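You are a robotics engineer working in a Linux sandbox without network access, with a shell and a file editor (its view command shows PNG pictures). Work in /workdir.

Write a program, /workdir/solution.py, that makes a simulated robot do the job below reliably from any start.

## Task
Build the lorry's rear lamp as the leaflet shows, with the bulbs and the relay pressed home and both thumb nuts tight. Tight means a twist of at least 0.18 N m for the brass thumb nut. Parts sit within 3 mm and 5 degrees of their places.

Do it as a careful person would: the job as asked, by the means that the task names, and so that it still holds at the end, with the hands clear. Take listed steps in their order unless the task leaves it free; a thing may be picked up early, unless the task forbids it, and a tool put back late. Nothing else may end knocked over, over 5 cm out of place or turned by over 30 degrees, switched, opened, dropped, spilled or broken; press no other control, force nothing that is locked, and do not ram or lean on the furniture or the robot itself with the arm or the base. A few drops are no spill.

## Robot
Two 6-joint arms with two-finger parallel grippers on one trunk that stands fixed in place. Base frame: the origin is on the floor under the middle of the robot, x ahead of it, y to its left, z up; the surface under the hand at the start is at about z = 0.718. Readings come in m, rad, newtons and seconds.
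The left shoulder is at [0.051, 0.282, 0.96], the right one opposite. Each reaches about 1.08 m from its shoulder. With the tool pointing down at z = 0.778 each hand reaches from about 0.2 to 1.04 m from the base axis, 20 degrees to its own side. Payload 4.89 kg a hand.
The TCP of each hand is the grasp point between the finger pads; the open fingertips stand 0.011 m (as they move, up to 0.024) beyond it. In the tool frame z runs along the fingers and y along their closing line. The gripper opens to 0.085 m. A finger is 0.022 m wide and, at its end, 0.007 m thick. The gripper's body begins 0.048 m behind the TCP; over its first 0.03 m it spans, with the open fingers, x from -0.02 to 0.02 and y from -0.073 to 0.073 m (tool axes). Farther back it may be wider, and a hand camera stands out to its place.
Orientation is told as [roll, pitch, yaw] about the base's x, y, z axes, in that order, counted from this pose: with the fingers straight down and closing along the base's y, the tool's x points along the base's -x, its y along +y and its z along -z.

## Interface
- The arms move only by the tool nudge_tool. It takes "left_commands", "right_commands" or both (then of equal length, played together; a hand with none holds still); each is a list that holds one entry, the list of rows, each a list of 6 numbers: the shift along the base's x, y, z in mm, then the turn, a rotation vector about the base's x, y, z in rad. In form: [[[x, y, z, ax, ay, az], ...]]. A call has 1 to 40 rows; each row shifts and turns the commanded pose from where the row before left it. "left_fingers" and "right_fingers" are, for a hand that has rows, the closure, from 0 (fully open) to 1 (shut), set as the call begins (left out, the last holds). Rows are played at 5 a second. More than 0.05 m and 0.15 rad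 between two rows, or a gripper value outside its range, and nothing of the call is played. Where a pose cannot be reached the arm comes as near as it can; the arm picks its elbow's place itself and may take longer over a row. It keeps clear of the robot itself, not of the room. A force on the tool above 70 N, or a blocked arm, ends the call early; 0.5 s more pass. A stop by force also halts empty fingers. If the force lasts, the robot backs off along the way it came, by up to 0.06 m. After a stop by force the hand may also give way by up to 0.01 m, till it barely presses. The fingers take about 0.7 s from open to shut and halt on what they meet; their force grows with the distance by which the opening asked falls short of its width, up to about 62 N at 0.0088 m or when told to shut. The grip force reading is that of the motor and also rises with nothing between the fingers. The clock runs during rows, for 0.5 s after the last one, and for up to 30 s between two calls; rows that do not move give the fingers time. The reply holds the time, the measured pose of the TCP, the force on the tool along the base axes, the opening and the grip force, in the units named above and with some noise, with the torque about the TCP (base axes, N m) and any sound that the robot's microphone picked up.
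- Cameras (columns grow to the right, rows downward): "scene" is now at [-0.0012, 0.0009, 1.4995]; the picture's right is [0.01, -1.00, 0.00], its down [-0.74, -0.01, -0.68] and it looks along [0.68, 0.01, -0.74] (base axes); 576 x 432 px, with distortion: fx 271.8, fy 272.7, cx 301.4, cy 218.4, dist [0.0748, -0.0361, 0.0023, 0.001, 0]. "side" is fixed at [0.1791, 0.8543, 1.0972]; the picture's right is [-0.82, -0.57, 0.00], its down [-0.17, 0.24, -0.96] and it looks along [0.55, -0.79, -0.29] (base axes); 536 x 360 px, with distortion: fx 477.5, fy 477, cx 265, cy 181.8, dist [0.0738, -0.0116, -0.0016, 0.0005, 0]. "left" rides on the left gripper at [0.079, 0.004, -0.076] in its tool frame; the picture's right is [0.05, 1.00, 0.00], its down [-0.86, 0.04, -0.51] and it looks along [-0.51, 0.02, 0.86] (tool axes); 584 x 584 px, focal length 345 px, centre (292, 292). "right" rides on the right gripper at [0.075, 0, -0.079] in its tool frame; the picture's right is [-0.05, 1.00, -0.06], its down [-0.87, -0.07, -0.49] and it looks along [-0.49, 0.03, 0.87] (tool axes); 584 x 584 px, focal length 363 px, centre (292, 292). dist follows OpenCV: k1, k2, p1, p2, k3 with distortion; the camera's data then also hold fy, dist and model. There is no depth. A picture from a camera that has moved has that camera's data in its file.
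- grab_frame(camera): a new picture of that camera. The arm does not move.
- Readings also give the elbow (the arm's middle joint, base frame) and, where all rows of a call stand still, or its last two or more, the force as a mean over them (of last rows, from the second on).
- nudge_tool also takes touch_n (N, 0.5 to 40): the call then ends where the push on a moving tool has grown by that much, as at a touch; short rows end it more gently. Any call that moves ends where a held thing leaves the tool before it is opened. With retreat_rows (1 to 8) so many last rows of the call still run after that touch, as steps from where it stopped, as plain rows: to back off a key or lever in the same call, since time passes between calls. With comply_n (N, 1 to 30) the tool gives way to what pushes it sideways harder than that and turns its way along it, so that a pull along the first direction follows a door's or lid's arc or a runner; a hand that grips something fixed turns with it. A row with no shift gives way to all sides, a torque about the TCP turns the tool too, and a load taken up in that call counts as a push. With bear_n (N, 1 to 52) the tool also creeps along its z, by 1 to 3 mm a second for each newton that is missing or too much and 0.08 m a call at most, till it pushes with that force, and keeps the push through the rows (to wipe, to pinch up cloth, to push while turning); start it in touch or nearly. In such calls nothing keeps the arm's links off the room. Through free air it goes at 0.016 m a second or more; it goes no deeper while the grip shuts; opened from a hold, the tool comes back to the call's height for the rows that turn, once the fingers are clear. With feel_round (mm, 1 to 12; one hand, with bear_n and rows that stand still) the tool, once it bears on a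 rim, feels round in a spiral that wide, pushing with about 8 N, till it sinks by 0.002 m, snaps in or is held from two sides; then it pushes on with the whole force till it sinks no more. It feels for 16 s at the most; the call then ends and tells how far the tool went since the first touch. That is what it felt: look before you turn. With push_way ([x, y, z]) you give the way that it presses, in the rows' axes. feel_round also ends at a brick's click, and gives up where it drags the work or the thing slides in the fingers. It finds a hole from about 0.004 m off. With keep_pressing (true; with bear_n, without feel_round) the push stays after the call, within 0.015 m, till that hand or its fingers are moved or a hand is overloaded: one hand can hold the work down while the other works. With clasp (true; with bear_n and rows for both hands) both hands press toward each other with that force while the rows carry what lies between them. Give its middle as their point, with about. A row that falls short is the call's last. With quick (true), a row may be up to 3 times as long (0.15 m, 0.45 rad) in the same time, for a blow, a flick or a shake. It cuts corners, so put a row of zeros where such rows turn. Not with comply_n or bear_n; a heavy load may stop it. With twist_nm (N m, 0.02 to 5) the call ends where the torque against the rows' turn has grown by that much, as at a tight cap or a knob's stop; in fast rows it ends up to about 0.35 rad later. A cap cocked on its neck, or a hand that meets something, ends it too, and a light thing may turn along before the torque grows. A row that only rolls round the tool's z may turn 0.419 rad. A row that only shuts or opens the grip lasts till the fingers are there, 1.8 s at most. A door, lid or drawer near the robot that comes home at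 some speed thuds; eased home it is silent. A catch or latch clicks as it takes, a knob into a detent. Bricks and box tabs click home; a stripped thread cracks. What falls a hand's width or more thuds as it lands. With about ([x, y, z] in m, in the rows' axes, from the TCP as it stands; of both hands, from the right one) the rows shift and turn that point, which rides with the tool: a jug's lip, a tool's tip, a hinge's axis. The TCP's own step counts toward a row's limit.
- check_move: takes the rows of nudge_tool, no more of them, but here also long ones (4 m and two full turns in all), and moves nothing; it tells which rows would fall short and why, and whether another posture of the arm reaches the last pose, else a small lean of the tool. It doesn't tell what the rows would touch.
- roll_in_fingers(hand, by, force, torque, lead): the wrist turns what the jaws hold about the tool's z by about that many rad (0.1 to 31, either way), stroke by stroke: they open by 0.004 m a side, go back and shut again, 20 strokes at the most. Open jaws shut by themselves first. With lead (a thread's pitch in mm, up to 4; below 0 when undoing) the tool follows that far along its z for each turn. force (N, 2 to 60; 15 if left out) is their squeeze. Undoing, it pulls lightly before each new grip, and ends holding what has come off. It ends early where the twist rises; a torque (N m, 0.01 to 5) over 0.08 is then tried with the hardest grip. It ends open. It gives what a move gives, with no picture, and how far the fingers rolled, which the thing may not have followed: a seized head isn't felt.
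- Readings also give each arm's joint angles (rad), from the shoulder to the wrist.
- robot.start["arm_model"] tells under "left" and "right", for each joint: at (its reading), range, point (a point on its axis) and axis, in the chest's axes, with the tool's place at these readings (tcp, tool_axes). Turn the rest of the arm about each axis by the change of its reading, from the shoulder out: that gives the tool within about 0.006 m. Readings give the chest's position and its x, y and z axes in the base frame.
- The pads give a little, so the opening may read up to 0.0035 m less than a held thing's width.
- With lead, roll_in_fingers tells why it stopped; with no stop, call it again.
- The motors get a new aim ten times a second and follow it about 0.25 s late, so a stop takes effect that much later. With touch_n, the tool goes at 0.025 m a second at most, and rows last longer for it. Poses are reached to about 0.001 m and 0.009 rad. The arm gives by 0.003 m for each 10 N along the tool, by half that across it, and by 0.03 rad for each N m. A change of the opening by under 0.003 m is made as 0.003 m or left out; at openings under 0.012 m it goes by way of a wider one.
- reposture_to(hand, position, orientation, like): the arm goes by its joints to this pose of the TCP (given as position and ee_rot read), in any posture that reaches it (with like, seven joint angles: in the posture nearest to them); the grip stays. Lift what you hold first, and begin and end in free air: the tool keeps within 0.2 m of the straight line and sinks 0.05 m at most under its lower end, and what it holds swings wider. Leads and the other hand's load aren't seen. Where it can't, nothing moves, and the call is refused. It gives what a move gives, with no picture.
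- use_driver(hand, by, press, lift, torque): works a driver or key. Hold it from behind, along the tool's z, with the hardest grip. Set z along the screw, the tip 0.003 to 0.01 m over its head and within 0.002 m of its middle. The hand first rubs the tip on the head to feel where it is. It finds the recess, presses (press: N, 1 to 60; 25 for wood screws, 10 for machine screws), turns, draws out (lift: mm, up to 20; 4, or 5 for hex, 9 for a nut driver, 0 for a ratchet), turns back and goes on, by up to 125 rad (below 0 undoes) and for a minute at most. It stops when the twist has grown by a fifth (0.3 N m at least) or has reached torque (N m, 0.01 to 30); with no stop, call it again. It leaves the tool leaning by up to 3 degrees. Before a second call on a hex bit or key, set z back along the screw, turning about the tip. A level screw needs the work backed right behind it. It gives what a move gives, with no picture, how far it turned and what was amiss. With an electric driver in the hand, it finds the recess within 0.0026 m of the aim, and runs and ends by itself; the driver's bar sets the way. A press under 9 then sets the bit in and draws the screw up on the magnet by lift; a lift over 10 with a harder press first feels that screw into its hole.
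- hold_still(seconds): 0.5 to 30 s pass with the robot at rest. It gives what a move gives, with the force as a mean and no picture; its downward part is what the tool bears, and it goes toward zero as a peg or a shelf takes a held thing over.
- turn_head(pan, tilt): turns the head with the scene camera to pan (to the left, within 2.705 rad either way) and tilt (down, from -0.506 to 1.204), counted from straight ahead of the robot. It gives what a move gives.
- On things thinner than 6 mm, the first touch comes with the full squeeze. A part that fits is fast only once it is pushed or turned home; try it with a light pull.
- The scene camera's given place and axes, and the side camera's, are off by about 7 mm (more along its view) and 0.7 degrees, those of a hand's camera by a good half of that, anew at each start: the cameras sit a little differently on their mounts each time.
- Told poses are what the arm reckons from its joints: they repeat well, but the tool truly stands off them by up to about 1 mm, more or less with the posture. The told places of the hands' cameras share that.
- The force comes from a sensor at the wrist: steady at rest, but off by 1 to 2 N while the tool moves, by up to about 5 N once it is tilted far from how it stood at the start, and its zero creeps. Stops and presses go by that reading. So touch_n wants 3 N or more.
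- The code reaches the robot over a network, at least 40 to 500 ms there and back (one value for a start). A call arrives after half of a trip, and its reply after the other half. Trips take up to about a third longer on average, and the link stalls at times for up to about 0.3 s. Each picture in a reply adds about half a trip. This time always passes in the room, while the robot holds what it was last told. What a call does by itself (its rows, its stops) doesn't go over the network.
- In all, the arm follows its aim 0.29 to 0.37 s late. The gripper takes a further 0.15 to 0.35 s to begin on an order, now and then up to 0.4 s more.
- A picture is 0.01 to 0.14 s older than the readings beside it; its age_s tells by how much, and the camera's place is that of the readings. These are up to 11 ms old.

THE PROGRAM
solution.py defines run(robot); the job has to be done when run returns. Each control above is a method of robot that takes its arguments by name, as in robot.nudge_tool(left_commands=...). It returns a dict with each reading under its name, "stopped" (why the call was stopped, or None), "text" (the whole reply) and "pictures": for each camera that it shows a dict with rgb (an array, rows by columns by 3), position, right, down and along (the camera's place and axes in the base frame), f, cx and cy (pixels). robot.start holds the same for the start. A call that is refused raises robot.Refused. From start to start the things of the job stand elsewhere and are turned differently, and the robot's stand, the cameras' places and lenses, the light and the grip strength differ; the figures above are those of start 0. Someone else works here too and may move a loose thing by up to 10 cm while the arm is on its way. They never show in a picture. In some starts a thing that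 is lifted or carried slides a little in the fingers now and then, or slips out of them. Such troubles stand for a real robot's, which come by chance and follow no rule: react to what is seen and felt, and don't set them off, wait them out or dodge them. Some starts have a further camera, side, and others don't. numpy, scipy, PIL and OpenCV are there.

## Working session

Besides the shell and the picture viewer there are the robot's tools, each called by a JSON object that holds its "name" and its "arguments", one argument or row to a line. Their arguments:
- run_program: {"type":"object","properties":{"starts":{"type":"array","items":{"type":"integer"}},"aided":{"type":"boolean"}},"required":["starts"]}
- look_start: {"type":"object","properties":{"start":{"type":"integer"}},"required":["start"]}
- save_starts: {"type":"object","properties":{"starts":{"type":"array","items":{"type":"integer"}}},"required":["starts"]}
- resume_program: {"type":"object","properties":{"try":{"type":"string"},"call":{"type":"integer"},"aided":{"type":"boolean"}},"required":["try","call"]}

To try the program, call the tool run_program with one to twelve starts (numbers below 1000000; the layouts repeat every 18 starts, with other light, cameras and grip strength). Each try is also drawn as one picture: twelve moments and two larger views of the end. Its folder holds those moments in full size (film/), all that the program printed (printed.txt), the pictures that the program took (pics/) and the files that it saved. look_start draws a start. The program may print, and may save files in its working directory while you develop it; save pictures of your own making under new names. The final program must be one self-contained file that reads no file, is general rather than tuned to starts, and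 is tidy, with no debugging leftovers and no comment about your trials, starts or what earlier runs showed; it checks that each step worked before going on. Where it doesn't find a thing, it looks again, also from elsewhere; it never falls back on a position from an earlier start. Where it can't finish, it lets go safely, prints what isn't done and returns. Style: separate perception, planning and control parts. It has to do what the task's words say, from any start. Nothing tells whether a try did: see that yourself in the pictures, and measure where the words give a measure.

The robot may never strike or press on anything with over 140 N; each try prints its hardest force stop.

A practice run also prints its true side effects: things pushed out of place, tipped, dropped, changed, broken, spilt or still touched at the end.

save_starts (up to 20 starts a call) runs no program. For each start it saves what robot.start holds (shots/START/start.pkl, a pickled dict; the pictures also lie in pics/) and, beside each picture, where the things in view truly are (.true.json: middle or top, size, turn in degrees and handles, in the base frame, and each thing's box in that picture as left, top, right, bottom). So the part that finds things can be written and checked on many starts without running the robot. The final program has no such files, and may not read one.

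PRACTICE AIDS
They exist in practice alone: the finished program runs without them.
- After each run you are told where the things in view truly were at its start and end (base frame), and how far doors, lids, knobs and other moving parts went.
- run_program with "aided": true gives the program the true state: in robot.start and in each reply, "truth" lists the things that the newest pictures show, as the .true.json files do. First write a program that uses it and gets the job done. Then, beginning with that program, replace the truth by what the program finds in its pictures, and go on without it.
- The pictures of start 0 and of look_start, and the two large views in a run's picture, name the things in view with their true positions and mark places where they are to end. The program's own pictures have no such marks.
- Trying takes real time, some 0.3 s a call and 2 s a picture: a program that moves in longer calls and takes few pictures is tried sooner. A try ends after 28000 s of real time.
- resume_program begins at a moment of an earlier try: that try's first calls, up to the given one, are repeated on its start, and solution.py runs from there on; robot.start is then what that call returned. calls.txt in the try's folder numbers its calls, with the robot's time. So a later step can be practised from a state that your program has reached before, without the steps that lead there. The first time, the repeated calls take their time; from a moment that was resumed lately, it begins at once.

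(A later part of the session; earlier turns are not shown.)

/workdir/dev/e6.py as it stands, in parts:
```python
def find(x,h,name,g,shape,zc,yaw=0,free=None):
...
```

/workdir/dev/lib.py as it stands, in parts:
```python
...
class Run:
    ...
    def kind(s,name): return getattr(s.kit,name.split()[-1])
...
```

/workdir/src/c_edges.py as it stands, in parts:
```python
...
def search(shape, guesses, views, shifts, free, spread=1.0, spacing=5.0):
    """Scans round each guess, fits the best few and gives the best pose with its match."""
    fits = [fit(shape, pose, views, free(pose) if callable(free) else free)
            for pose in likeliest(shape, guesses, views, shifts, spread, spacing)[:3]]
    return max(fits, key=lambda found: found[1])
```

```bash
cd /workdir && python3 - <<'EOF'
import glob,re,numpy as np
rows=[];tot={}
for f in sorted(glob.glob('runs/01[1-7]_*/log.txt')+glob.glob('runs/020_*/log.txt')):
    L=open(f).read().split('\n'); kind=None; last=None; inh=''
    for i,l in enumerate(L):
        if l.startswith('===='): kind=l.split()[2]
        if l.startswith('PLAN') and l.endswith('seat'): tot[kind]=tot.get(kind,0)+1
        if l.startswith('INHAND'): inh=l[l.find('err'):]
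        m=re.search(r' p\[([^\]]*)\]',l)
        if m:
            p=np.array(m.group(1).split(),float)
            if 'feel_round' in l:
                low=next((x for x in L[i:i+8] if x.startswith('LOWER')),'')
                rows.append('%s %s r%s %s d%s end %s'%(kind[:3],f[6:8]+'_'+f.split('start')[1].split('/')[0],re.search(r"round': (\d)",l).group(1),inh,(p-last).round(1),low.rstrip(' ]').split()[-1] if low else ''))
            last=p
print(tot); print('\n'.join(' '.join(r.split()) for r in sorted(rows)))
EOF
```

```text
{'reflector': 223, 'bulb': 203, 'lens': 165, 'bezel': 54, 'thumb': 112, 'relay': 73}
bez 11_10 r4 err[-0.2 0.1 -0.5] T0 s0.33 d[ -0.8 0.4 -10.9] end 10.5
bez 11_10 r4 err[-0.2 0.1 -0.5] T0 s0.33 d[ -0.9 0.1 -14.8] end 10.5
bez 11_10 r4 err[-0.2 0.1 -0.5] T0 s0.33 d[-0.7 0.3 -6. ] end 10.5
bez 11_10 r6 err[-0.6 1.4 -9.5] T10 s0.03 d[ 1.6 0.9 -12.2] end 11.2
bez 11_10 r6 err[-0.6 1.4 -9.5] T10 s0.03 d[ -1.7 0.3 -14. ] end 11.2
bez 11_10 r6 err[-0.6 1.4 -9.5] T10 s0.03 d[ 0. 3. -8.3] end 11.2
bez 11_11 r4 err[ 0.1 -0.1 0. ] T0 s0.00 MOVED at[ 0.9 23.6 58.4] t17 err[ -0. -0.8 -17.4] T0 s0.10 d[ -0.5 -0.7 -10.4] end 6.7
bez 11_11 r4 err[ 0.1 -0.1 0. ] T0 s0.00 MOVED at[ 0.9 23.6 58.4] t17 err[ -0. -0.8 -17.4] T0 s0.10 d[ 1.1 -0.4 -5.8] end 6.7
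bez 11_11 r4 err[ 0.1 -0.1 0. ] T0 s0.00 MOVED at[ 0.9 23.6 58.4] t17 err[ -0. -0.8 -17.4] T0 s0.10 d[-0.9 0.2 -9. ] end 6.7
bez 11_11 r6 err[ -1.3 -4.4 -17.6] T9 s0.05 MOVED at[-4.1 25.6 92.3] t9 err[ 0.3 1.6 -3.6] T9 s0.16 d[ 0.7 1.5 -48.3] end -3.
bez 11_2 r4 err[-0.1 0.2 0.1] T0 s0.00 MOVED at[-3.1 24.6 65.1] t32 err[ 0.5 3. -11.8] T0 s0.07 d[ -0.1 0.4 -36.6] end -8.4
bez 11_2 r4 err[-0.1 0.2 0.1] T0 s0.00 MOVED at[-3.1 24.6 65.1] t32 err[ 0.5 3. -11.8] T0 s0.07 d[ -0.2 -1.2 -12.6] end -8.4
bez 11_2 r6 err[ -1.2 -2.8 -13.8] T1 s0.06 MOVED at[-0.5 24.2 82. ] t0 err[-1. -0.6 -9. ] T1 s0.17 d[ -1.1 0.4 -28.6] end 2.7
bez 11_2 r6 err[ -1.2 -2.8 -13.8] T1 s0.06 MOVED at[-0.5 24.2 82. ] t0 err[-1. -0.6 -9. ] T1 s0.17 d[ -1.4 0.1 -11.7] end 2.7
bez 11_4 r4 err[-0.7 -0.4 -0.5] T1 s0.32 d[ -3. -0.3 -18. ] end -1.6
bez 11_6 r4 err[-0.4 -0.3 -0.3] T0 s0.31 d[ -0.9 1.3 -20.5] end 1.1
bez 11_8 r4 err[-0.5 0.6 1.6] T0 s0.25 MOVED at[-0.3 23.6 76.6] t1 err[-0.4 0.7 0.2] T0 s0.42 d[ 0. -0.8 -10.1] end -2.4
bez 11_8 r4 err[-0.5 0.6 1.6] T0 s0.25 MOVED at[-0.3 23.6 76.6] t1 err[-0.4 0.7 0.2] T0 s0.42 d[ 2.5 0.1 -13.7] end -2.4
bez 12_13 r4 err[-0.3 0.7 0.2] T1 d[ -0.6 1. -15.5] end 13.6
bez 12_13 r6 err[-0.3 0.7 0.2] T1 d[-0.4 -2.5 -7.6] end 13.6
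bez 12_16 r4 err[0.4 0.1 1.3] T0 d[-0.3 1.1 -4.5] end 22.4
bez 12_16 r6 err[0.4 0.1 1.3] T0 d[-0.7 -1.5 -7.5] end 22.4
bez 13_55 r4 err[-0.1 -0.8 0.7] T0 d[ 0. 1.5 -7.3] end -0.6
bez 13_55 r6 err[-0.1 -0.8 0.7] T0 d[-0.4 0.2 -5.8] end -0.6
bez 13_56 r4 err[-0.1 0. 0.1] T0 d[ 0.8 0.6 -9.4] end -0.3
bez 13_56 r6 err[-0.1 0. 0.1] T0 d[ 0.4 -1. -25.3] end -0.3
bez 13_57 r4 err[-0. -0.1 -0. ] T0 d[ 1.9 1.6 -2.7] end -1.3
bez 13_57 r6 err[-0. -0.1 -0. ] T0 d[ 1.9 -0.3 -10.7] end -1.3
bez 13_58 r4 err[ 0.2 -0.2 0.2] T0 d[ 1.6 -1.4 -7.8] end 4.9
bez 13_59 r4 err[ 0.4 0.3 -0.3] T1 d[ 0.3 1. -8.8] end 19.4
bez 13_59 r6 err[ 0.4 0.3 -0.3] T1 d[ 2.3 1.4 -7.7] end 19.4
bez 13_60 r4 err[-0.1 0.2 0.1] T0 d[ 1.7 0.1 -11.3] end 0.5
bez 13_61 r4 err[ 0.5 -0.6 0.4] T1 d[ 0.6 -1.3 -16.6] end 10.5
bez 13_61 r6 err[ 0.5 -0.6 0.4] T1 d[ -1.4 -0.5 -11.1] end 10.5
bez 13_62 r4 err[-0.9 0.2 0.1] T0 d[ 0.2 -1.2 -19.4] end 7.3
bez 13_62 r6 err[-0.9 0.2 0.1] T0 d[ -0.8 0.2 -11.3] end 7.3
bez 13_65 r4 err[ 0.5 -1.2 0.7] T1 d[ 1.2 0.5 -11.8] end -0.1
bez 15_66 r4 err[-0.2 -0.1 0.2] T0 d[ 3.6 -1.4 -2. ] end -1.1
bez 15_66 r6 err[-0.2 -0.1 0.2] T0 d[ -1.1 -1.1 -12.8] end -1.1
bez 15_68 r4 err[0.5 0.1 0.8] T0 d[ 2. 0.1 -16.8] end -1.1
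bez 15_70 r4 err[0.8 1.2 1. ] T1 d[-1.1 -1.6 -4.8] end 9.
bez 15_70 r6 err[0.8 1.2 1. ] T1 d[ 1.5 1.3 -0.3] end 9.
bez 15_71 r4 err[-0.6 -0.1 0.5] T0 d[ 1.4 0.9 -8.7] end -1.6
bez 15_71 r6 err[-0.6 -0.1 0.5] T0 d[-0.2 -0.8 -7.2] end -1.6
bez 15_72 r4 err[ 0.6 -0.3 0.4] T0 d[ 1.1 -0.9 -7.9] end -1.3
bez 15_76 r4 err[-0.3 0.1 0.5] T0 d[ 0.5 -0.3 -6.1] end 5.7
bez 15_76 r6 err[-0.3 0.1 0.5] T0 d[-1.3 0.9 -2.4] end 5.7
bez 15_79 r4 err[-0.1 1.5 0.5] T0 d[ -1.1 -1.4 -27.4] end -0.6
bez 15_79 r6 err[-0.1 1.5 0.5] T0 d[ 1.7 0.5 -11.5] end -0.6
bez 15_80 r4 err[-0.4 -0.7 0.3] T0 d[ 1.3 -0.9 -13.3] end -1.2
bez 15_87 r4 err[0.2 0.3 0.1] T0 d[-1.4 -0.4 -4.9] end 10.9
bez 15_87 r6 err[0.2 0.3 0.1] T0 d[ 0.3 -1.5 -0.4] end 10.9
bez 16_103 r4 err[ 0.2 -0.7 -0.3] T0 d[ 1.5 0. -16.1] end -1.
bez 16_104 r4 err[0.1 1. 7.9] T1 d[ 2.3 -0.4 -14.6] end 6.
bez 16_104 r6 err[0.1 1. 7.9] T1 d[ -2. -0.7 -11.3] end 6.
bez 16_96 r4 err[0.4 0.1 0.5] T0 d[-0.5 1.2 -7.4] end 7.7
bez 16_96 r6 err[0.4 0.1 0.5] T0 d[-0.1 0.3 -5. ] end 7.7
bez 17_100 r4 err[0.1 1.6 2.1] T0 d[ -0.4 -0.6 -17.2] end -1.3
bez 17_100 r6 err[0.1 1.6 2.1] T0 d[ 0. 0.6 -20.3] end -1.3
bez 17_101 r4 err[-0.3 0.1 -0.1] T0 d[-0.2 0.3 -7. ] end -1.9
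bez 17_104 r4 err[0.2 0.3 3.7] T0 d[ 1.2 -0.9 -19.6] end 3.1
bez 17_104 r6 err[0.2 0.3 3.7] T0 d[ 0.1 0. -21.8] end 3.1
bez 17_99 r4 err[-0.6 1. 0.9] T0 d[ 0.9 0.3 -11.3] end 0.9
bez 20_200 r4 err[-0.7 -0.6 -0.2] T1 d[ 1.3 1. -5.6] end 27.9
bez 20_200 r6 err[-0.7 -0.6 -0.2] T1 d[-1.9 -0.1 0.7] end 27.9
bez 20_205 r4 err[ 0.7 -0. -0. ] T0 d[ 1.7 -2.8 -13.5] end -1.6
bul 11_0 r4 err[-0.9 -0.2 0.7] T2 s0.10 d[ -0.1 -0.1 -12.2] end 1.1
bul 11_0 r4 err[-1.3 -0.1 0.3] T1 s0.11 MOVED at[-78.4 25.8 59.5] t7 err[ 1.1 -0.7 0.1] T1 s0.28 d[ 0.1 0.3 -11.3] end 1.8
bul 11_1 r4 err[-1. -0.6 0.8] T1 s0.03 MOVED at[-80.9 38.2 53.8] t0 err[11.5 2.6 -4.9] T1 s0.17 d[ 2.3 0.2 -3.1] end 2.4
bul 11_1 r4 err[-1. -0.6 0.8] T1 s0.03 MOVED at[-80.9 38.2 53.8] t0 err[11.5 2.6 -4.9] T1 s0.17 d[-1.4 -4.7 -4.8] end 2.4
bul 11_1 r4 err[-1.5 -0.3 0.7] T1 s0.17 MOVED at[-80.4 25.4 60.3] t16 err[-0.3 -0.2 1.2] T1 s0.22 d[ 4.3 -0.7 -7.1] end -0.2
bul 11_1 r4 err[-1.5 -0.3 0.7] T1 s0.17 MOVED at[-80.4 25.4 60.3] t16 err[-0.3 -0.2 1.2] T1 s0.22 d[-4.1 4. -6.5] end -0.2
bul 11_10 r4 err[-0.7 -0.1 0.3] T2 s0.03 MOVED at[ 1.3 31.3 54.8] t8 err[ 5.4 -1. -2.7] T2 s0.18 d[ 0. 0.3 -8.5] end -1.4
bul 11_10 r4 err[-0.7 -0.1 0.3] T2 s0.03 MOVED at[ 1.3 31.3 54.8] t8 err[ 5.4 -1. -2.7] T2 s0.18 d[ 8.8 -1.4 -7.3] end -1.4
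bul 11_11 r4 err[-0.7 1.1 0.7] T0 s0.22 MOVED at[82.4 26.7 58.3] t1 err[ 2. -1. -0.5] T0 s0.41 d[ 1. -0.2 -10.4] end 1.5
bul 11_11 r4 err[-1. 0.6 1.3] T2 s-0.07 d[ 0.2 0.2 -10.3] end 4.
bul 11_2 r4 err[ 0.6 1.7 -0.1] T2 s0.18 d[ -0.2 0.4 -13.5] end -0.2
bul 11_2 r4 err[-1.5 0.2 0.8] T1 s-0.07 MOVED at[ 1.5 30.1 55.4] t1 err[ 4.7 -1.9 -2.4] T1 s0.22 d[ 4.2 1.2 -10.8] end -4.9
bul 11_2 r4 err[-1.5 0.2 0.8] T1 s-0.07 MOVED at[ 1.5 30.1 55.4] t1 err[ 4.7 -1.9 -2.4] T1 s0.22 d[ 2.4 -1.6 -7.5] end -4.9
bul 11_2 r4 err[-2.1 0.4 -0.2] T0 s0.06 MOVED at[80.2 25. 58.2] t7 err[ 0.1 -0.7 -0.6] T0 s0.33 d[ -0.6 0.3 -10. ] end 3.7
bul 11_3 r4 err[-0.9 -0.4 0.3] T1 s0.04 MOVED at[-1. 28.3 57.1] t7 err[ 2.8 0.5 -1.3] T1 s0.27 d[ 0.8 1.8 -3.6] end 3.2
bul 11_3 r4 err[-0.9 -0.4 0.3] T1 s0.04 MOVED at[-1. 28.3 57.1] t7 err[ 2.8 0.5 -1.3] T1 s0.27 d[ 1.1 0.6 -3.4] end 3.2
bul 11_3 r4 err[-0.9 -0.4 0.3] T1 s0.04 MOVED at[-1. 28.3 57.1] t7 err[ 2.8 0.5 -1.3] T1 s0.27 d[-4.4 -2.2 -4.5] end 3.2
bul 11_3 r6 err[ 3.8 0.6 -12.5] T19 s0.05 MOVED at[ 0.5 21.8 65.2] t8 err[ 4.2 0.4 -2.3] T19 s0.21 d[ 0.1 -0.3 -0.6] end 6.1
bul 11_3 r6 err[ 3.8 0.6 -12.5] T19 s0.05 MOVED at[ 0.5 21.8 65.2] t8 err[ 4.2 0.4 -2.3] T19 s0.21 d[ 5.1 2. -8.2] end 6.1
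bul 11_3 r8 err[ 4. -0.1 -3.6] T5 s-0.04 MOVED at[-2.4 31.5 61.5] t10 err[ 6. 0.8 -1. ] T5 s0.16 d[ 4.7 1.4 -2.5] end 6.2
bul 11_3 r8 err[ 4. -0.1 -3.6] T5 s-0.04 MOVED at[-2.4 31.5 61.5] t10 err[ 6. 0.8 -1. ] T5 s0.16 d[ 7.3 3.6 -5.9] end 6.2
bul 11_3 r8 err[ 4. -0.1 -3.6] T5 s-0.04 MOVED at[-2.4 31.5 61.5] t10 err[ 6. 0.8 -1. ] T5 s0.16 d[3.1 1. 0.1] end 6.2
bul 11_4 r4 err[-0.3 -0.2 0.9] T1 s0.03 MOVED at[80.2 31. 55.8] t8 err[ 6.8 -0.3 -1.6] T1 s0.22 d[ 0. 1.5 -7.9] end -1.3
bul 11_4 r4 err[-0.3 -0.2 0.9] T1 s0.03 MOVED at[80.2 31. 55.8] t8 err[ 6.8 -0.3 -1.6] T1 s0.22 d[ 5.6 -1.8 -7.3] end -1.3
bul 11_4 r4 err[-1.1 0.4 0.6] T3 s0.04 MOVED at[-0.7 13.2 61. ] t24 err[-11. 0.2 2.4] T3 s0.18 d[ 2.3 0.5 -1.9] end 2.5
bul 11_4 r4 err[-1.1 0.4 0.6] T3 s0.04 MOVED at[-0.7 13.2 61. ] t24 err[-11. 0.2 2.4] T3 s0.18 d[ 4.4 -0.1 -6.8] end 2.5
bul 11_4 r4 err[-1.1 0.4 0.6] T3 s0.04 MOVED at[-0.7 13.2 61. ] t24 err[-11. 0.2 2.4] T3 s0.18 d[-9.8 0.4 -2.7] end 2.5
bul 11_4 r4 err[-1.4 0.2 0.4] T1 s0.04 MOVED at[-79.6 23.5 58.8] t16 err[-1.4 0.6 -0.7] T1 s0.24 d[ 0.6 0.6 -5.4] end -0.3
bul 11_4 r4 err[-1.4 0.2 0.4] T1 s0.04 MOVED at[-79.6 23.5 58.8] t16 err[-1.4 0.6 -0.7] T1 s0.24 d[-2.9 0.3 -6.8] end -0.3
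bul 11_4 r4 err[-2.6 -0.5 0. ] T12 s0.13 MOVED at[-0.2 24.1 58.7] t24 err[-1.4 -0.6 0.2] T12 s0.33 d[ 1. 0.8 -6.9] end -0.1
bul 11_4 r4 err[-2.6 -0.5 0. ] T12 s0.13 MOVED at[-0.2 24.1 58.7] t24 err[-1.4 -0.6 0.2] T12 s0.33 d[-3.2 -0.1 -6.6] end -0.1
bul 11_5 r4 err[-1.6 0.6 0.4] T1 s0.17 MOVED at[-79.9 27.5 58.6] t8 err[1.6 0.1 0.4] T1 s0.37 d[ 4.2 0.5 -6.5] end 1.8
bul 11_5 r4 err[-1.6 0.6 0.4] T1 s0.17 MOVED at[-79.9 27.5 58.6] t8 err[1.6 0.1 0.4] T1 s0.37 d[-4.4 -3.3 -6.5] end 1.8
bul 11_6 r4 err[-0.6 -0.3 0.2] T0 s0.18 MOVED at[-80.6 31.2 57.9] t0 err[ 6.7 -0.4 -0.8] T0 s0.27 d[ 5.2 -2.7 -6.5] end -0.4
bul 11_6 r4 err[-0.6 -0.3 0.2] T0 s0.18 MOVED at[-80.6 31.2 57.9] t0 err[ 6.7 -0.4 -0.8] T0 s0.27 d[ 6. 5. -5.9] end -0.4
bul 11_6 r4 err[-0.6 -0.3 0.2] T0 s0.18 MOVED at[-80.6 31.2 57.9] t0 err[ 6.7 -0.4 -0.8] T0 s0.27 d[-0.1 -1. -2.4] end -0.4
bul 11_6 r4 err[-0.8 -0.1 -0.5] T0 s0.08 MOVED at[-81.2 38.7 53.5] t0 err[12.8 0. -5.9] T0 s0.20 d[-0.9 -0.1 -0.9] end 8.7
bul 11_6 r4 err[-1.1 -0.3 0.6] T0 s0.05 MOVED at[-79.7 27. 57.9] t7 err[ 2.7 -0.2 -0.8] T0 s0.18 d[ 0.1 0. -12.7] end -0.2
bul 11_6 r4 err[-1.3 -0.2 -0.6] T0 s0.00 d[-0.5 0.4 -9.9] end 3.5
bul 11_6 r6 err[11.7 -0.9 -6.9] T3 s-0.05 MOVED at[-80.9 19.6 59.4] t8 err[ 7.7 -1. -3.4] T3 s0.20 d[ 1.3 4.6 -2.9] end 2.5
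bul 11_6 r6 err[11.7 -0.9 -6.9] T3 s-0.05 MOVED at[-80.9 19.6 59.4] t8 err[ 7.7 -1. -3.4] T3 s0.20 d[ 2.5 5.7 -1.9] end 2.5
bul 11_6 r6 err[11.7 -0.9 -6.9] T3 s-0.05 MOVED at[-80.9 19.6 59.4] t8 err[ 7.7 -1. -3.4] T3 s0.20 d[-0.6 -7.4 -4.2] end 2.5
bul 11_7 r4 err[-0.5 0.3 2.3] T1 s-0.01 MOVED at[-77.7 31.7 55.7] t1 err[ 6.8 -1.5 -0.7] T1 s0.17 d[ 0. -1.1 -0.9] end 8.7
bul 11_7 r4 err[-0.5 0.3 2.3] T1 s-0.01 MOVED at[-77.7 31.7 55.7] t1 err[ 6.8 -1.5 -0.7] T1 s0.17 d[-1.8 3.3 -4. ] end 8.7
bul 11_7 r4 err[-0.8 0.6 1.2] T1 s0.09 MOVED at[ 0.9 30.2 57.4] t8 err[ 5.8 -0.9 -0. ] T1 s0.28 d[ 0.1 0.8 -8.4] end 5.8
bul 11_7 r4 err[-0.8 0.6 1.2] T1 s0.09 MOVED at[ 0.9 30.2 57.4] t8 err[ 5.8 -0.9 -0. ] T1 s0.28 d[ 1.1 -1.5 0.1] end 5.8
bul 11_7 r4 err[-0.9 0.1 1.1] T1 s0.02 MOVED at[-76. 34.8 54.9] t8 err[10.7 -3.4 -2.5] T1 s0.20 d[-1.3 3.3 -8.8] end 3.6
bul 11_7 r6 err[ 5.5 -1.9 -0.5] T10 s0.04 d[0.4 2.3 0.3] end 5.8
bul 11_7 r6 err[ 6.5 -1.4 -6. ] T1 s-0.08 MOVED at[-83.4 20.5 61.2] t8 err[ 5. -0.6 0.7] T1 s0.22 d[ 4.1 -2.1 -1.8] end 3.7
bul 11_7 r6 err[ 6.5 -1.4 -6. ] T1 s-0.08 MOVED at[-83.4 20.5 61.2] t8 err[ 5. -0.6 0.7] T1 s0.22 d[ 6.3 0.8 -6.7] end 3.7
bul 11_7 r8 err[ 4.3 -0.7 -1.4] T14 s-0.03 MOVED at[ 1.4 36.3 55.6] t8 err[15.8 -3.6 -3.8] T14 s0.21 d[ -4.9 3.1 -12.4] end -4.
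bul 11_8 r4 err[ 0.2 -0.9 -0.1] T1 s0.10 d[ -0.9 -1.2 -13.1] end 0.1
bul 11_8 r4 err[-1.5 1.6 0.4] T1 s0.16 MOVED at[-77.1 26. 59.1] t0 err[ 0.7 -1. 0.5] T1 s0.31 d[ 4.8 -2.1 -4.4] end 0.2
bul 11_9 r4 err[-0.6 0.5 0.2] T0 s0.09 MOVED at[ 0.9 30.9 57. ] t0 err[ 5.2 0. -2. ] T0 s0.34 d[ 1.9 -0.2 -12.5] end 0.3
bul 11_9 r4 err[-1. 0.8 1.1] T7 s-0.00 MOVED at[75.1 11.1 69.7] t8 err[-14.2 4.8 11.6] T7 s0.29 d[ 2. 1.6 -2.8] end 16.8
bul 11_9 r4 err[-1. 0.8 1.1] T7 s-0.00 MOVED at[75.1 11.1 69.7] t8 err[-14.2 4.8 11.6] T7 s0.29 d[-0.2 0.1 -2.5] end 16.8
bul 11_9 r4 err[-1. 0.8 1.1] T7 s-0.00 MOVED at[75.1 11.1 69.7] t8 err[-14.2 4.8 11.6] T7 s0.29 d[-0.5 2.6 -3. ] end 16.8
bul 11_9 r4 err[-1.2 -0.3 0.8] T1 s0.08 MOVED at[78.2 29.9 56.8] t0 err[ 4.6 3. -1.1] T1 s0.30 d[ 2.3 1.6 -12.3] end 1.9
bul 11_9 r6 err[-12.3 4. 1.5] T2 s-0.12 MOVED at[70. 12.4 43.7] t31 err[-21.6 6.9 -9.1] T2 s0.25 d[ 6.5 -0.9 -19.7] end -8.6
bul 11_9 r6 err[-12.3 4. 1.5] T2 s-0.12 MOVED at[70. 12.4 43.7] t31 err[-21.6 6.9 -9.1] T2 s0.25 d[ 3.3 -0.1 -5.6] end -8.6
bul 12_12 r4 err[-1.2 -0.4 -0.1] T1 d[ 1. 0.1 -13.1] end 0.4
bul 12_13 r4 err[-1.1 0.7 0.1] T1 d[ 0.7 -0.3 -14. ] end -0.8
bul 12_13 r4 err[-1.3 0.1 -0.8] T1 d[ 1.1 0.5 -14.2] end -1.2
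bul 12_14 r4 err[0.6 0.9 0.4] T3 d[ -0.6 0.2 -13.9] end -0.3
bul 12_16 r4 err[ 0.7 0.5 -0. ] T2 d[ 2.3 -1. -13.5] end 0.3
bul 13_54 r4 err[-1.2 0.3 0. ] T2 d[ 0.7 0. -13. ] end -0.2
bul 13_55 r4 err[ 0.5 -0.1 -1.4] T3 d[ 1.8 0.9 -14.9] end -3.2
bul 13_55 r4 err[-1.1 -0.3 0.1] T2 d[ 0.1 0. -9.6] end 3.4
bul 13_63 r4 err[-1.7 1. 0.5] T8 d[ -0.9 -1.3 -15.6] end -0.7
bul 15_66 r4 err[ 1. 0.8 -0.5] T1 d[ -0.4 0.4 -10.4] end 2.6
bul 15_70 r4 err[-1.7 0. 0.6] T4 d[ -0.8 -0.4 -12.3] end 1.1
bul 15_71 r4 err[1.4 0.1 1.2] T7 d[ 2.4 0.6 -10.9] end 0.6
bul 15_71 r6 err[1.4 0.1 1.2] T7 d[-0.8 -0.5 -4.4] end 0.6
bul 15_80 r4 err[-0.2 -0.5 1. ] T1 d[ 2.4 -0.4 -3.2] end 2.5
bul 15_87 r4 err[-0.4 0.5 1.1] T2 d[ -0.1 -0.7 -13.2] end 0.9
bul 16_91 r4 err[-0.7 -0.8 0.2] T1 d[ -0.3 -0.4 -13.3] end -0.3
bul 16_91 r4 err[-0.9 -0.4 -4.2] T4 d[-0.3 0.6 -5.5] end 4.1
bul 16_95 r4 err[-0.4 0.6 2.2] T1 d[ -1.7 0.7 -15. ] end 0.6
bul 16_96 r4 err[-0.7 -0.4 0.8] T0 d[ -0.3 0.3 -11.9] end 1.5
bul 17_106 r4 err[-0.1 -0.1 1. ] T4 d[ -1.6 0.1 -13.1] end 1.1
bul 17_107 r4 err[ 0.4 -0.7 -0.2] T1 d[ 0.4 -1. -14.3] end -1.2
bul 17_92 r4 err[-0.9 1.2 -1.7] T3 d[ -0.9 -0.9 -13.4] end -0.8
bul 17_92 r4 err[-1.2 -0.1 -0.4] T2 d[-0.7 -0.7 -7.5] end 3.4
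bul 17_95 r4 err[-0.4 0. 1.4] T2 d[ -0.3 -0.7 -13.9] end 0.5
bul 17_95 r4 err[-0.5 1.2 1.7] T3 d[ 2.3 -0.2 -13. ] end 0.7
bul 17_95 r4 err[-0.8 0.5 1.8] T1 d[ -0.1 -0.6 -13.3] end 0.4
bul 17_96 r4 err[-0.8 -0.5 0.1] T1 d[ -1.2 0.1 -10.7] end 2.4
bul 17_99 r4 err[-0.1 0. 2.1] T1 d[ -0.3 2.7 -12.7] end 2.2
bul 20_205 r4 err[-1.1 0.6 -0.5] T1 d[ -0.7 0.1 -13.6] end -0.2
len 11_4 r4 err[ 0. -0.2 -0.4] T0 s0.13 MOVED at[76.1 27. 60. ] t8 err[ 2.7 4.4 -10.6] T0 s0.30 d[ 1.1 3.6 -15.6] end -6.8
len 11_4 r6 err[ 3.2 4.9 -9.7] T3 s0.15 d[ 1.2 1. -12.8] end 2.2
len 11_8 r4 err[-0.3 0. 7.3] T1 s0.03 MOVED at[-2.9 25.7 64. ] t8 err[1.9 2. 0.2] T1 s0.55 d[ 0.6 0.5 -8.4] end 2.8
len 11_8 r4 err[-0.7 -0. -0.1] T0 s0.23 d[ 1.2 -0.3 -24.7] end 1.2
len 12_12 r4 err[-0.2 0.2 21.5] T0 d[-1.6 -1.3 0.5] end 22.9
len 12_12 r6 err[-0.2 0.2 21.5] T0 d[-0.1 -2.5 1. ] end 22.9
len 13_63 r4 err[0.7 2.3 0.9] T15 d[-0.7 1.8 -2.7] end 35.6
len 13_63 r6 err[0.7 2.3 0.9] T15 d[ 1.1 -7.4 2.2] end 35.6
len 13_65 r4 err[ 2.5 1.8 -2.2] T2 d[ 4. 1.4 -25.2] end -1.
len 16_93 r4 err[-1. 0. 2.8] T0 d[ -2.9 -2.4 -25.6] end 2.9
len 17_100 r4 err[-0.8 1. 0.9] T0 d[ -0.7 -1.8 -24.6] end 0.
len 17_101 r4 err[-0.7 1.5 1.5] T0 d[ -1.2 2.5 -24. ] end 1.5
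len 17_103 r4 err[-1.3 -2.5 2.9] T3 d[ -0.5 -2.5 -23.6] end 4.4
ref 11_1 r4 err[ 0.2 -0.4 0. ] T0 s0.16 MOVED at[ 2.9 26.1 44.8] t5 err[ 2. -2.4 -4.3] T0 s0.30 d[ 1.2 -1.5 -18.1] end -3.6
ref 11_11 r4 err[-0. -1. -1.8] T2 s0.12 MOVED at[84.9 26.1 42.5] t15 err[ 1.2 -5.3 -7.2] T2 s0.26 d[ 0. 0.2 -0.2] end 6.3
ref 11_11 r4 err[-0. -1. -1.8] T2 s0.12 MOVED at[84.9 26.1 42.5] t15 err[ 1.2 -5.3 -7.2] T2 s0.26 d[ 0.9 -3.1 -3.4] end 6.3
ref 11_3 r4 err[-0.3 0.5 0.3] T0 s0.24 d[ -0.1 1.5 -10.1] end -1.2
ref 11_3 r4 err[0.2 0.1 0.7] T0 s0.23 d[ 0.7 1.3 -14. ] end -1.
ref 11_7 r4 err[-1.4 0.4 1.4] T0 s0.09 MOVED at[-79.7 33.7 45.7] t1 err[ 8.8 0.4 -1.6] T0 s0.33 d[ 0.4 -0.3 -0.1] end 15.3
ref 11_7 r6 err[ 9.3 0.4 -2.5] T1 s0.33 d[ 5.9 -0.6 -0.2] end 15.2
ref 11_7 r8 err[ 9.5 -0.3 -2.2] T1 s0.34 d[ 5.9 -1.2 -0.1] end 15.3
ref 13_54 r4 err[-0.4 -0.2 0.4] T0 d[ -1.4 0.5 -15.7] end 0.9
ref 13_56 r4 err[-0.4 0.8 -0.2] T0 d[ -0.2 1.2 -18.1] end 0.7
ref 15_70 r4 err[ 0.8 -2.3 -2. ] T4 d[ -0.2 -2.3 -18.5] end -1.9
ref 15_71 r4 err[-0.6 0.5 0.8] T0 d[ -2.9 1. -11.7] end -1.1
ref 15_78 r4 err[-0.7 0.7 0.6] T0 d[ -1.3 1.1 -16.9] end 1.
ref 15_87 r4 err[ 0.3 -0.3 0.8] T0 d[ 1.5 -0.7 -17.5] end 1.1
ref 16_95 r4 err[-1.4 0.5 1.1] T1 d[ -0.9 1.3 -17.6] end -0.2
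ref 17_107 r4 err[ 0.2 -0.5 -0.1] T0 d[ 0.2 -1.1 -17.3] end 0.9
rel 11_10 r4 err[-0. -0.2 0. ] T1 s0.11 d[ -9.9 1.7 -16.1] end 5.2
rel 11_10 r4 err[-0. -0.2 0. ] T1 s0.11 d[-2.2 -0.1 -5.3] end 5.2
rel 11_10 r4 err[-0. -0.2 0. ] T1 s0.11 d[-9.4 -0.3 -0.7] end 5.2
rel 11_10 r4 err[-0.4 -0.2 -0.5] T1 s0.52 d[ -1.2 -0.8 -23.8] end -5.
rel 11_10 r4 err[-0.4 -0.2 -0.5] T1 s0.52 d[-4.2 -0.1 -6.3] end -5.
rel 11_10 r4 err[-0.6 0.6 -0.7] T1 s0.36 d[ 2.4 -0.8 -1.1] end 2.5
rel 11_10 r4 err[-0.6 0.6 -0.7] T1 s0.36 d[-0.9 -0.9 -3.6] end 2.5
rel 11_10 r4 err[-5.3 0.1 -5.8] T92 s0.25 MOVED at[335.2 136.6 34.7] t3 err[-5.2 0.2 -6.5] T92 s0.73 d[ -1.2 -0.9 -10.1] end 4.3
rel 11_10 r4 err[-5.3 0.1 -5.8] T92 s0.25 MOVED at[335.2 136.6 34.7] t3 err[-5.2 0.2 -6.5] T92 s0.73 d[-2.8 -2.3 -4. ] end 4.3
rel 11_10 r4 err[-5.3 0.1 -5.8] T92 s0.25 MOVED at[335.2 136.6 34.7] t3 err[-5.2 0.2 -6.5] T92 s0.73 d[-3.2 -2.3 -5.3] end 4.3
rel 11_10 r4 err[0. 1.2 5.5] T7 s-0.01 MOVED at[ 40.6 -43.5 36.4] t25 err[-0.2 0.7 -2.8] T7 s0.45 d[ 0.3 -1.8 -0.6] end 4.1
rel 11_10 r4 err[0. 1.2 5.5] T7 s-0.01 MOVED at[ 40.6 -43.5 36.4] t25 err[-0.2 0.7 -2.8] T7 s0.45 d[-0.3 3.1 -3. ] end 4.1
rel 11_10 r6 err[ 0.1 0.5 -3. ] T37 s0.05 d[-0.1 4.4 -2. ] end 4.4
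rel 11_10 r6 err[ 0.1 0.5 -3. ] T37 s0.05 d[-0.9 -1.1 -0.6] end 4.4
rel 11_10 r6 err[ 0.3 0.4 -0.8] T4 s0.44 d[-1.1 1.6 -6.7] end 2.8
rel 11_10 r6 err[ 0.3 0.4 -0.8] T4 s0.44 d[-3.8 -1.8 -2.2] end 2.8
rel 11_10 r6 err[ 0.3 0.4 -0.8] T4 s0.44 d[-5.4 -5.3 -2.6] end 2.8
rel 11_10 r6 err[-0.3 0.1 -1.4] T6 s0.23 d[ -3.8 0. -12.7] end 5.6
rel 11_10 r6 err[-0.3 0.1 -1.4] T6 s0.23 d[-1.2 -2.4 0.6] end 5.6
rel 11_10 r6 err[-5.8 -0.4 -6.4] T93 s0.73 d[ -1.8 -1.4 -12.1] end 3.1
rel 11_10 r6 err[-5.8 -0.4 -6.4] T93 s0.73 d[-10.8 3.3 -0.9] end 3.1
rel 11_10 r8 err[ 0.2 0.9 -0.3] T3 s0.54 d[ -3.1 3.3 -14. ] end 2.9
rel 11_10 r8 err[ 0.2 0.9 -0.3] T3 s0.54 d[-7.5 -6.1 -3. ] end 2.9
rel 11_10 r8 err[-0.4 0.6 -0.2] T4 s0.39 d[-0.9 -2.1 -1. ] end 3.9
rel 11_10 r8 err[-0.4 0.6 -0.2] T4 s0.39 d[-1.3 -3.2 -4.1] end 3.9
rel 11_10 r8 err[-6. 0.2 -7.2] T95 s0.38 d[ -0.9 -1.5 -14. ] end 0.1
rel 11_10 r8 err[-6. 0.2 -7.2] T95 s0.38 d[-9.3 -4.6 -3.1] end 0.1
rel 11_11 r4 err[ 0.9 -0.2 -0.1] T0 s0.67 d[-0.2 -0.9 -1.2] end 3.8
rel 11_11 r6 err[ 0.5 0.4 -0.8] T1 s0.65 d[-1. -0.9 -1.2] end 3.8
rel 11_11 r8 err[ 0.4 0.5 -1. ] T2 s0.34 d[-3.7 -0.6 -2.5] end 2.4
rel 11_6 r4 err[ 0. -0.3 -0.2] T0 s0.68 d[ 0.5 -0.1 0. ] end 9.
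rel 11_6 r4 err[ 0.1 -0.2 0.1] T0 s0.43 d[-0.3 -0.5 0. ] end 8.8
rel 11_6 r4 err[ 0.4 -0.9 0. ] T1 s0.74 d[-0.2 -0.5 -0.1] end 8.9
rel 11_6 r4 err[ 0.5 -0.8 -0.5] T0 s0.62 d[ 0. -0.8 -2.2] end 2.2
rel 11_6 r4 err[ 0.5 -0.8 -0.5] T0 s0.62 d[ 0.1 -0.8 -0.4] end 2.2
rel 11_6 r4 err[ 0.5 -0.9 1.5] T0 s0.62 d[ 0.1 -0.2 0. ] end 10.4
rel 11_6 r4 err[ 0.7 -0.6 0.5] T0 s0.11 d[ 0.5 -0.4 -0.1] end 9.1
rel 11_6 r4 err[-0.1 -0.4 -0.8] T0 s0.44 d[ 0.8 -0.2 -0.1] end 8.6
rel 11_6 r4 err[-0.1 -0.5 0.3] T0 s0.18 d[ 0.1 -0.4 0. ] end 9.1
rel 11_6 r6 err[ 0.1 -0.4 0.4] T0 s0.11 d[ 5.6 -1.7 -0.3] end 9.1
rel 11_6 r6 err[ 0.1 -0.9 1.5] T1 s0.42 d[ 5.8 -0.9 0. ] end 10.4
rel 11_6 r6 err[ 0.3 -0.9 -1.7] T2 s0.37 d[1.4 2.1 9.2] end 12.4
rel 11_6 r6 err[ 0.3 -1.3 -0.3] T1 s0.52 d[-1.4 -5.8 0. ] end 8.9
rel 11_6 r6 err[ 0.4 -0.6 -0.5] T0 s0.50 d[-1.5 -5.3 0.1] end 8.9
rel 11_6 r6 err[ 0.7 -0.4 0. ] T0 s0.68 d[ 5.7 -0.4 0. ] end 8.7
rel 11_6 r6 err[-0.4 -0.5 0.4] T0 s0.52 d[ 6.1 -1.2 0. ] end 9.2
rel 11_6 r6 err[-0.5 -0.8 -0.2] T0 s0.67 d[ 5.7 -1.2 -0.1] end 8.8
rel 11_6 r8 err[ 0.1 -0.2 -0.2] T1 s0.55 d[-1.4 -4.8 -0.1] end 8.7
rel 11_6 r8 err[ 0.5 -0.3 0. ] T0 s0.08 d[ 5.7 -0.9 0.1] end 9.2
rel 11_6 r8 err[ 0.5 -0.4 -0.4] T0 s0.57 d[ 6.1 -0.9 -0.2] end 8.5
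rel 11_6 r8 err[ 0.7 -0.4 -0.4] T2 s0.44 d[ 6.1 -1.5 -0.3] end 8.
rel 11_6 r8 err[-0. -0. 1.7] T1 s0.66 d[ 5.1 -0.5 0.2] end 10.4
rel 11_6 r8 err[-0.2 -0.1 0. ] T0 s0.73 d[ 5.9 -1.3 -0.2] end 8.9
rel 11_6 r8 err[-0.6 -0.4 -0.7] T0 s0.31 d[-1.2 -6.2 0.3] end 9.1
rel 11_6 r8 err[-0.6 -0.8 0.3] T0 s0.36 d[ 5.8 -1.6 0. ] end 8.9
rel 11_8 r4 err[ 0. -0.3 -1.5] T2 s0.10 d[-2.5 -0.6 -8.5] end 6.4
rel 11_8 r4 err[ 0. -0.3 -1.5] T2 s0.10 d[-4.4 2.1 -6.3] end 6.4
rel 11_8 r4 err[ 0. -0.3 -1.5] T2 s0.10 d[-6.5 5.2 -9.2] end 6.4
rel 11_8 r4 err[-0.4 -0.1 -0.4] T0 s0.81 d[ -0.8 0.4 -19.2] end -4.7
rel 11_8 r4 err[-0.4 -0.1 -0.4] T0 s0.81 d[-4. -1.3 -8.3] end -4.7
rel 11_8 r4 err[-0.5 -0.1 0.6] T1 s0.73 d[ -0.3 0.3 -27.1] end -4.5
rel 11_8 r4 err[-0.5 -0.1 0.6] T1 s0.73 d[-8.2 -2.9 -1.6] end -4.5
rel 11_8 r4 err[-0.6 -0.1 -0.4] T0 s0.11 d[-0.3 -0.7 -0.5] end 3.
rel 11_8 r4 err[-0.6 -0.1 -0.4] T0 s0.11 d[-1. -0.2 -2.1] end 3.
rel 11_8 r4 err[-7.2 0.7 -3.4] T89 s0.23 d[ -3. -2.1 -18.5] end 0.3
rel 11_8 r4 err[-7.2 0.7 -3.4] T89 s0.23 d[-8.5 -5.6 -4.9] end 0.3
rel 11_8 r6 err[-0.1 -0.1 -0.2] T2 s0.27 d[-1.2 -0.9 -0.7] end 4.3
rel 11_8 r6 err[-0.3 -0.8 -1. ] T11 s0.03 d[-2.8 1.6 -0.5] end 4.8
rel 11_8 r6 err[-0.3 -0.8 -1. ] T11 s0.03 d[-2.9 1. -7.3] end 4.8
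rel 11_8 r6 err[-0.3 -0.8 -1. ] T11 s0.03 d[-3.1 1.7 -7.7] end 4.8
rel 11_8 r8 err[-0.1 -0.7 -0.8] T13 s0.07 d[-12.9 5.3 -2.2] end 9.6
rel 11_8 r8 err[-0.1 -0.7 -0.8] T13 s0.07 d[-3.7 2.2 -7.7] end 9.6
rel 11_8 r8 err[-0.1 -0.7 -0.8] T13 s0.07 d[-5.9 2.1 -6.1] end 9.6
rel 11_8 r8 err[-0.7 0.1 -0.4] T2 s0.55 d[-0.3 -0.9 -0.3] end 3.7
rel 11_8 r8 err[-0.7 0.1 -0.4] T2 s0.55 d[-3.3 0.9 -5. ] end 3.7
rel 11_9 r4 err[0.5 0.5 0.1] T0 s0.51 d[ 0.1 0.8 -3.5] end 2.5
rel 11_9 r4 err[0.5 0.5 0.1] T0 s0.51 d[-0.2 -0.6 -1. ] end 2.5
rel 11_9 r6 err[ 1. 0. -0.1] T3 s0.59 d[-2.3 -0.8 -2.4] end 2.4
rel 12_12 r4 err[-0.2 -0.3 0.4] T0 d[-1.1 -0.3 -1. ] end 2.2
rel 12_12 r4 err[-0.4 -0.1 0.9] T0 d[-0.5 -0.8 -1. ] end 2.2
rel 12_12 r4 err[-0.4 0.3 0.2] T0 d[-1. -0.5 -1. ] end 2.3
rel 12_12 r4 err[-1.1 0.3 0. ] T0 d[-1. 0.4 -1.1] end 1.3
rel 12_12 r6 err[-0.2 -0.3 0.4] T0 d[ 0. -0.9 -0.3] end 2.2
rel 12_12 r6 err[-0.4 -0.1 0.9] T0 d[ 0.1 -1.1 -0.7] end 2.2
rel 12_12 r6 err[-0.4 0.3 0.2] T0 d[ 0.5 -0.4 -0.5] end 2.3
rel 12_12 r6 err[-1.1 0.3 0. ] T0 d[ 0.9 0.1 -0.6] end 1.3
rel 12_13 r4 err[0.2 0.2 1. ] T0 d[-0.2 -0.8 -2.3] end -0.
rel 12_14 r4 err[-0.7 0.3 0.5] T0 d[-0.9 -0.4 -2.2] end 1.3
rel 12_16 r4 err[0.5 0.7 1.3] T0 d[-0.6 -0.8 -1.9] end 1.
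rel 12_17 r4 err[-1. 0.6 1. ] T1 d[-0.2 -1.3 -2.1] end 0.9
rel 13_57 r4 err[0.3 2.5 0.9] T2 d[ 1.9 -0.1 -4.4] end 1.
rel 13_59 r4 err[0.6 0.3 0.2] T1 d[-0.6 -0.6 -0.7] end 1.5
rel 13_60 r4 err[-0.5 -0.5 0. ] T0 d[-0.1 -0.7 -1.3] end 1.6
rel 13_61 r4 err[-0. 0.4 0.9] T1 d[-0.5 -3.9 -3.7] end -0.8
rel 13_62 r4 err[-0.4 0.2 0.5] T0 d[-1.4 0.4 -1.8] end 1.1
rel 13_62 r6 err[-0.4 0.2 0.5] T0 d[ 0.2 -1.1 -1.1] end 1.1
rel 13_65 r4 err[-0.1 -0.5 0.2] T0 d[-0.4 -0.8 -1. ] end 1.4
rel 15_71 r4 err[0.1 0.6 6.7] T1 d[ 0. -1.5 -2.3] end 5.5
rel 15_71 r6 err[0.1 0.6 6.7] T1 d[-0.3 -1. -0.5] end 5.5
rel 15_72 r4 err[ 1. -0.2 0.7] T0 d[-0.8 -0.4 -1. ] end 1.5
rel 15_78 r4 err[-0.2 0.2 0.2] T0 d[-0.1 0.8 -0.6] end 1.4
rel 16_93 r4 err[0.3 0.8 1.2] T1 d[-0.2 1.5 -4.1] end -1.8
rel 16_96 r4 err[0.1 0.3 1.4] T0 d[ 0.1 -0.6 -1.2] end 1.7
rel 17_103 r4 err[ 0.7 -0.6 3.5] T1 d[-0.3 -1.3 -2. ] end 1.4
rel 17_103 r6 err[ 0.7 -0.6 3.5] T1 d[-0.5 -0.5 -0.8] end 1.4
rel 17_107 r4 err[ 0.2 -0.1 0.2] T0 d[-0.3 -1.1 -1.3] end 1.1
rel 17_93 r4 err[ 0.5 -0.8 1.2] T1 d[-0.1 -2.7 -3.9] end 0.8
thu 11_4 r4 err[-0.3 -0.1 -0.5] T2 s0.30 d[-5.6 0.4 -6.4] end -0.6
thu 11_4 r4 err[-0.4 -0.1 0.2] T0 s0.39 d[-4.8 0.3 -6.1] end 0.2
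thu 11_6 r4 err[ 0.2 -0.5 0.1] T0 s0.44 d[-0.7 1.2 -7.2] end -0.8
thu 11_6 r4 err[0. 0.2 0.3] T0 s0.14 d[-0.2 0.7 -6.9] end -0.5
thu 11_8 r4 err[-0.4 0.4 -0.1] T0 s0.13 d[-0.5 -0.9 -7. ] end -0.8
thu 12_13 r4 err[0.1 0.5 1.5] T0 d[ 0.1 0.4 -6.4] end -0.3
thu 12_14 r4 err[0.1 0.8 0.9] T1 d[-1.3 -0.1 -6.5] end -0.8
thu 13_61 r4 err[ 0.4 -0.1 0.8] T0 d[ 2.2 -1.4 -10.6] end 0.
thu 13_61 r6 err[ 0.4 -0.1 0.8] T0 d[-3.2 1.4 -6. ] end 0.
thu 15_72 r4 err[-0.1 0.2 1.8] T0 d[-1.8 -0.3 -5.6] end 0.8
thu 16_103 r4 err[ 0.2 -1. 1. ] T0 d[-0.2 -0.4 -5.1] end 0.2
thu 17_100 r4 err[-0.2 1. 1.4] T1 d[ 0. 0. -6.1] end -1.
thu 17_99 r4 err[-1.6 1. 0.8] T1 d[-0.8 0.2 -5.3] end 0.8
thu 20_200 r4 err[-0.4 -0.6 -0.2] T0 d[-0.1 -1.4 -5.3] end 1.2
```

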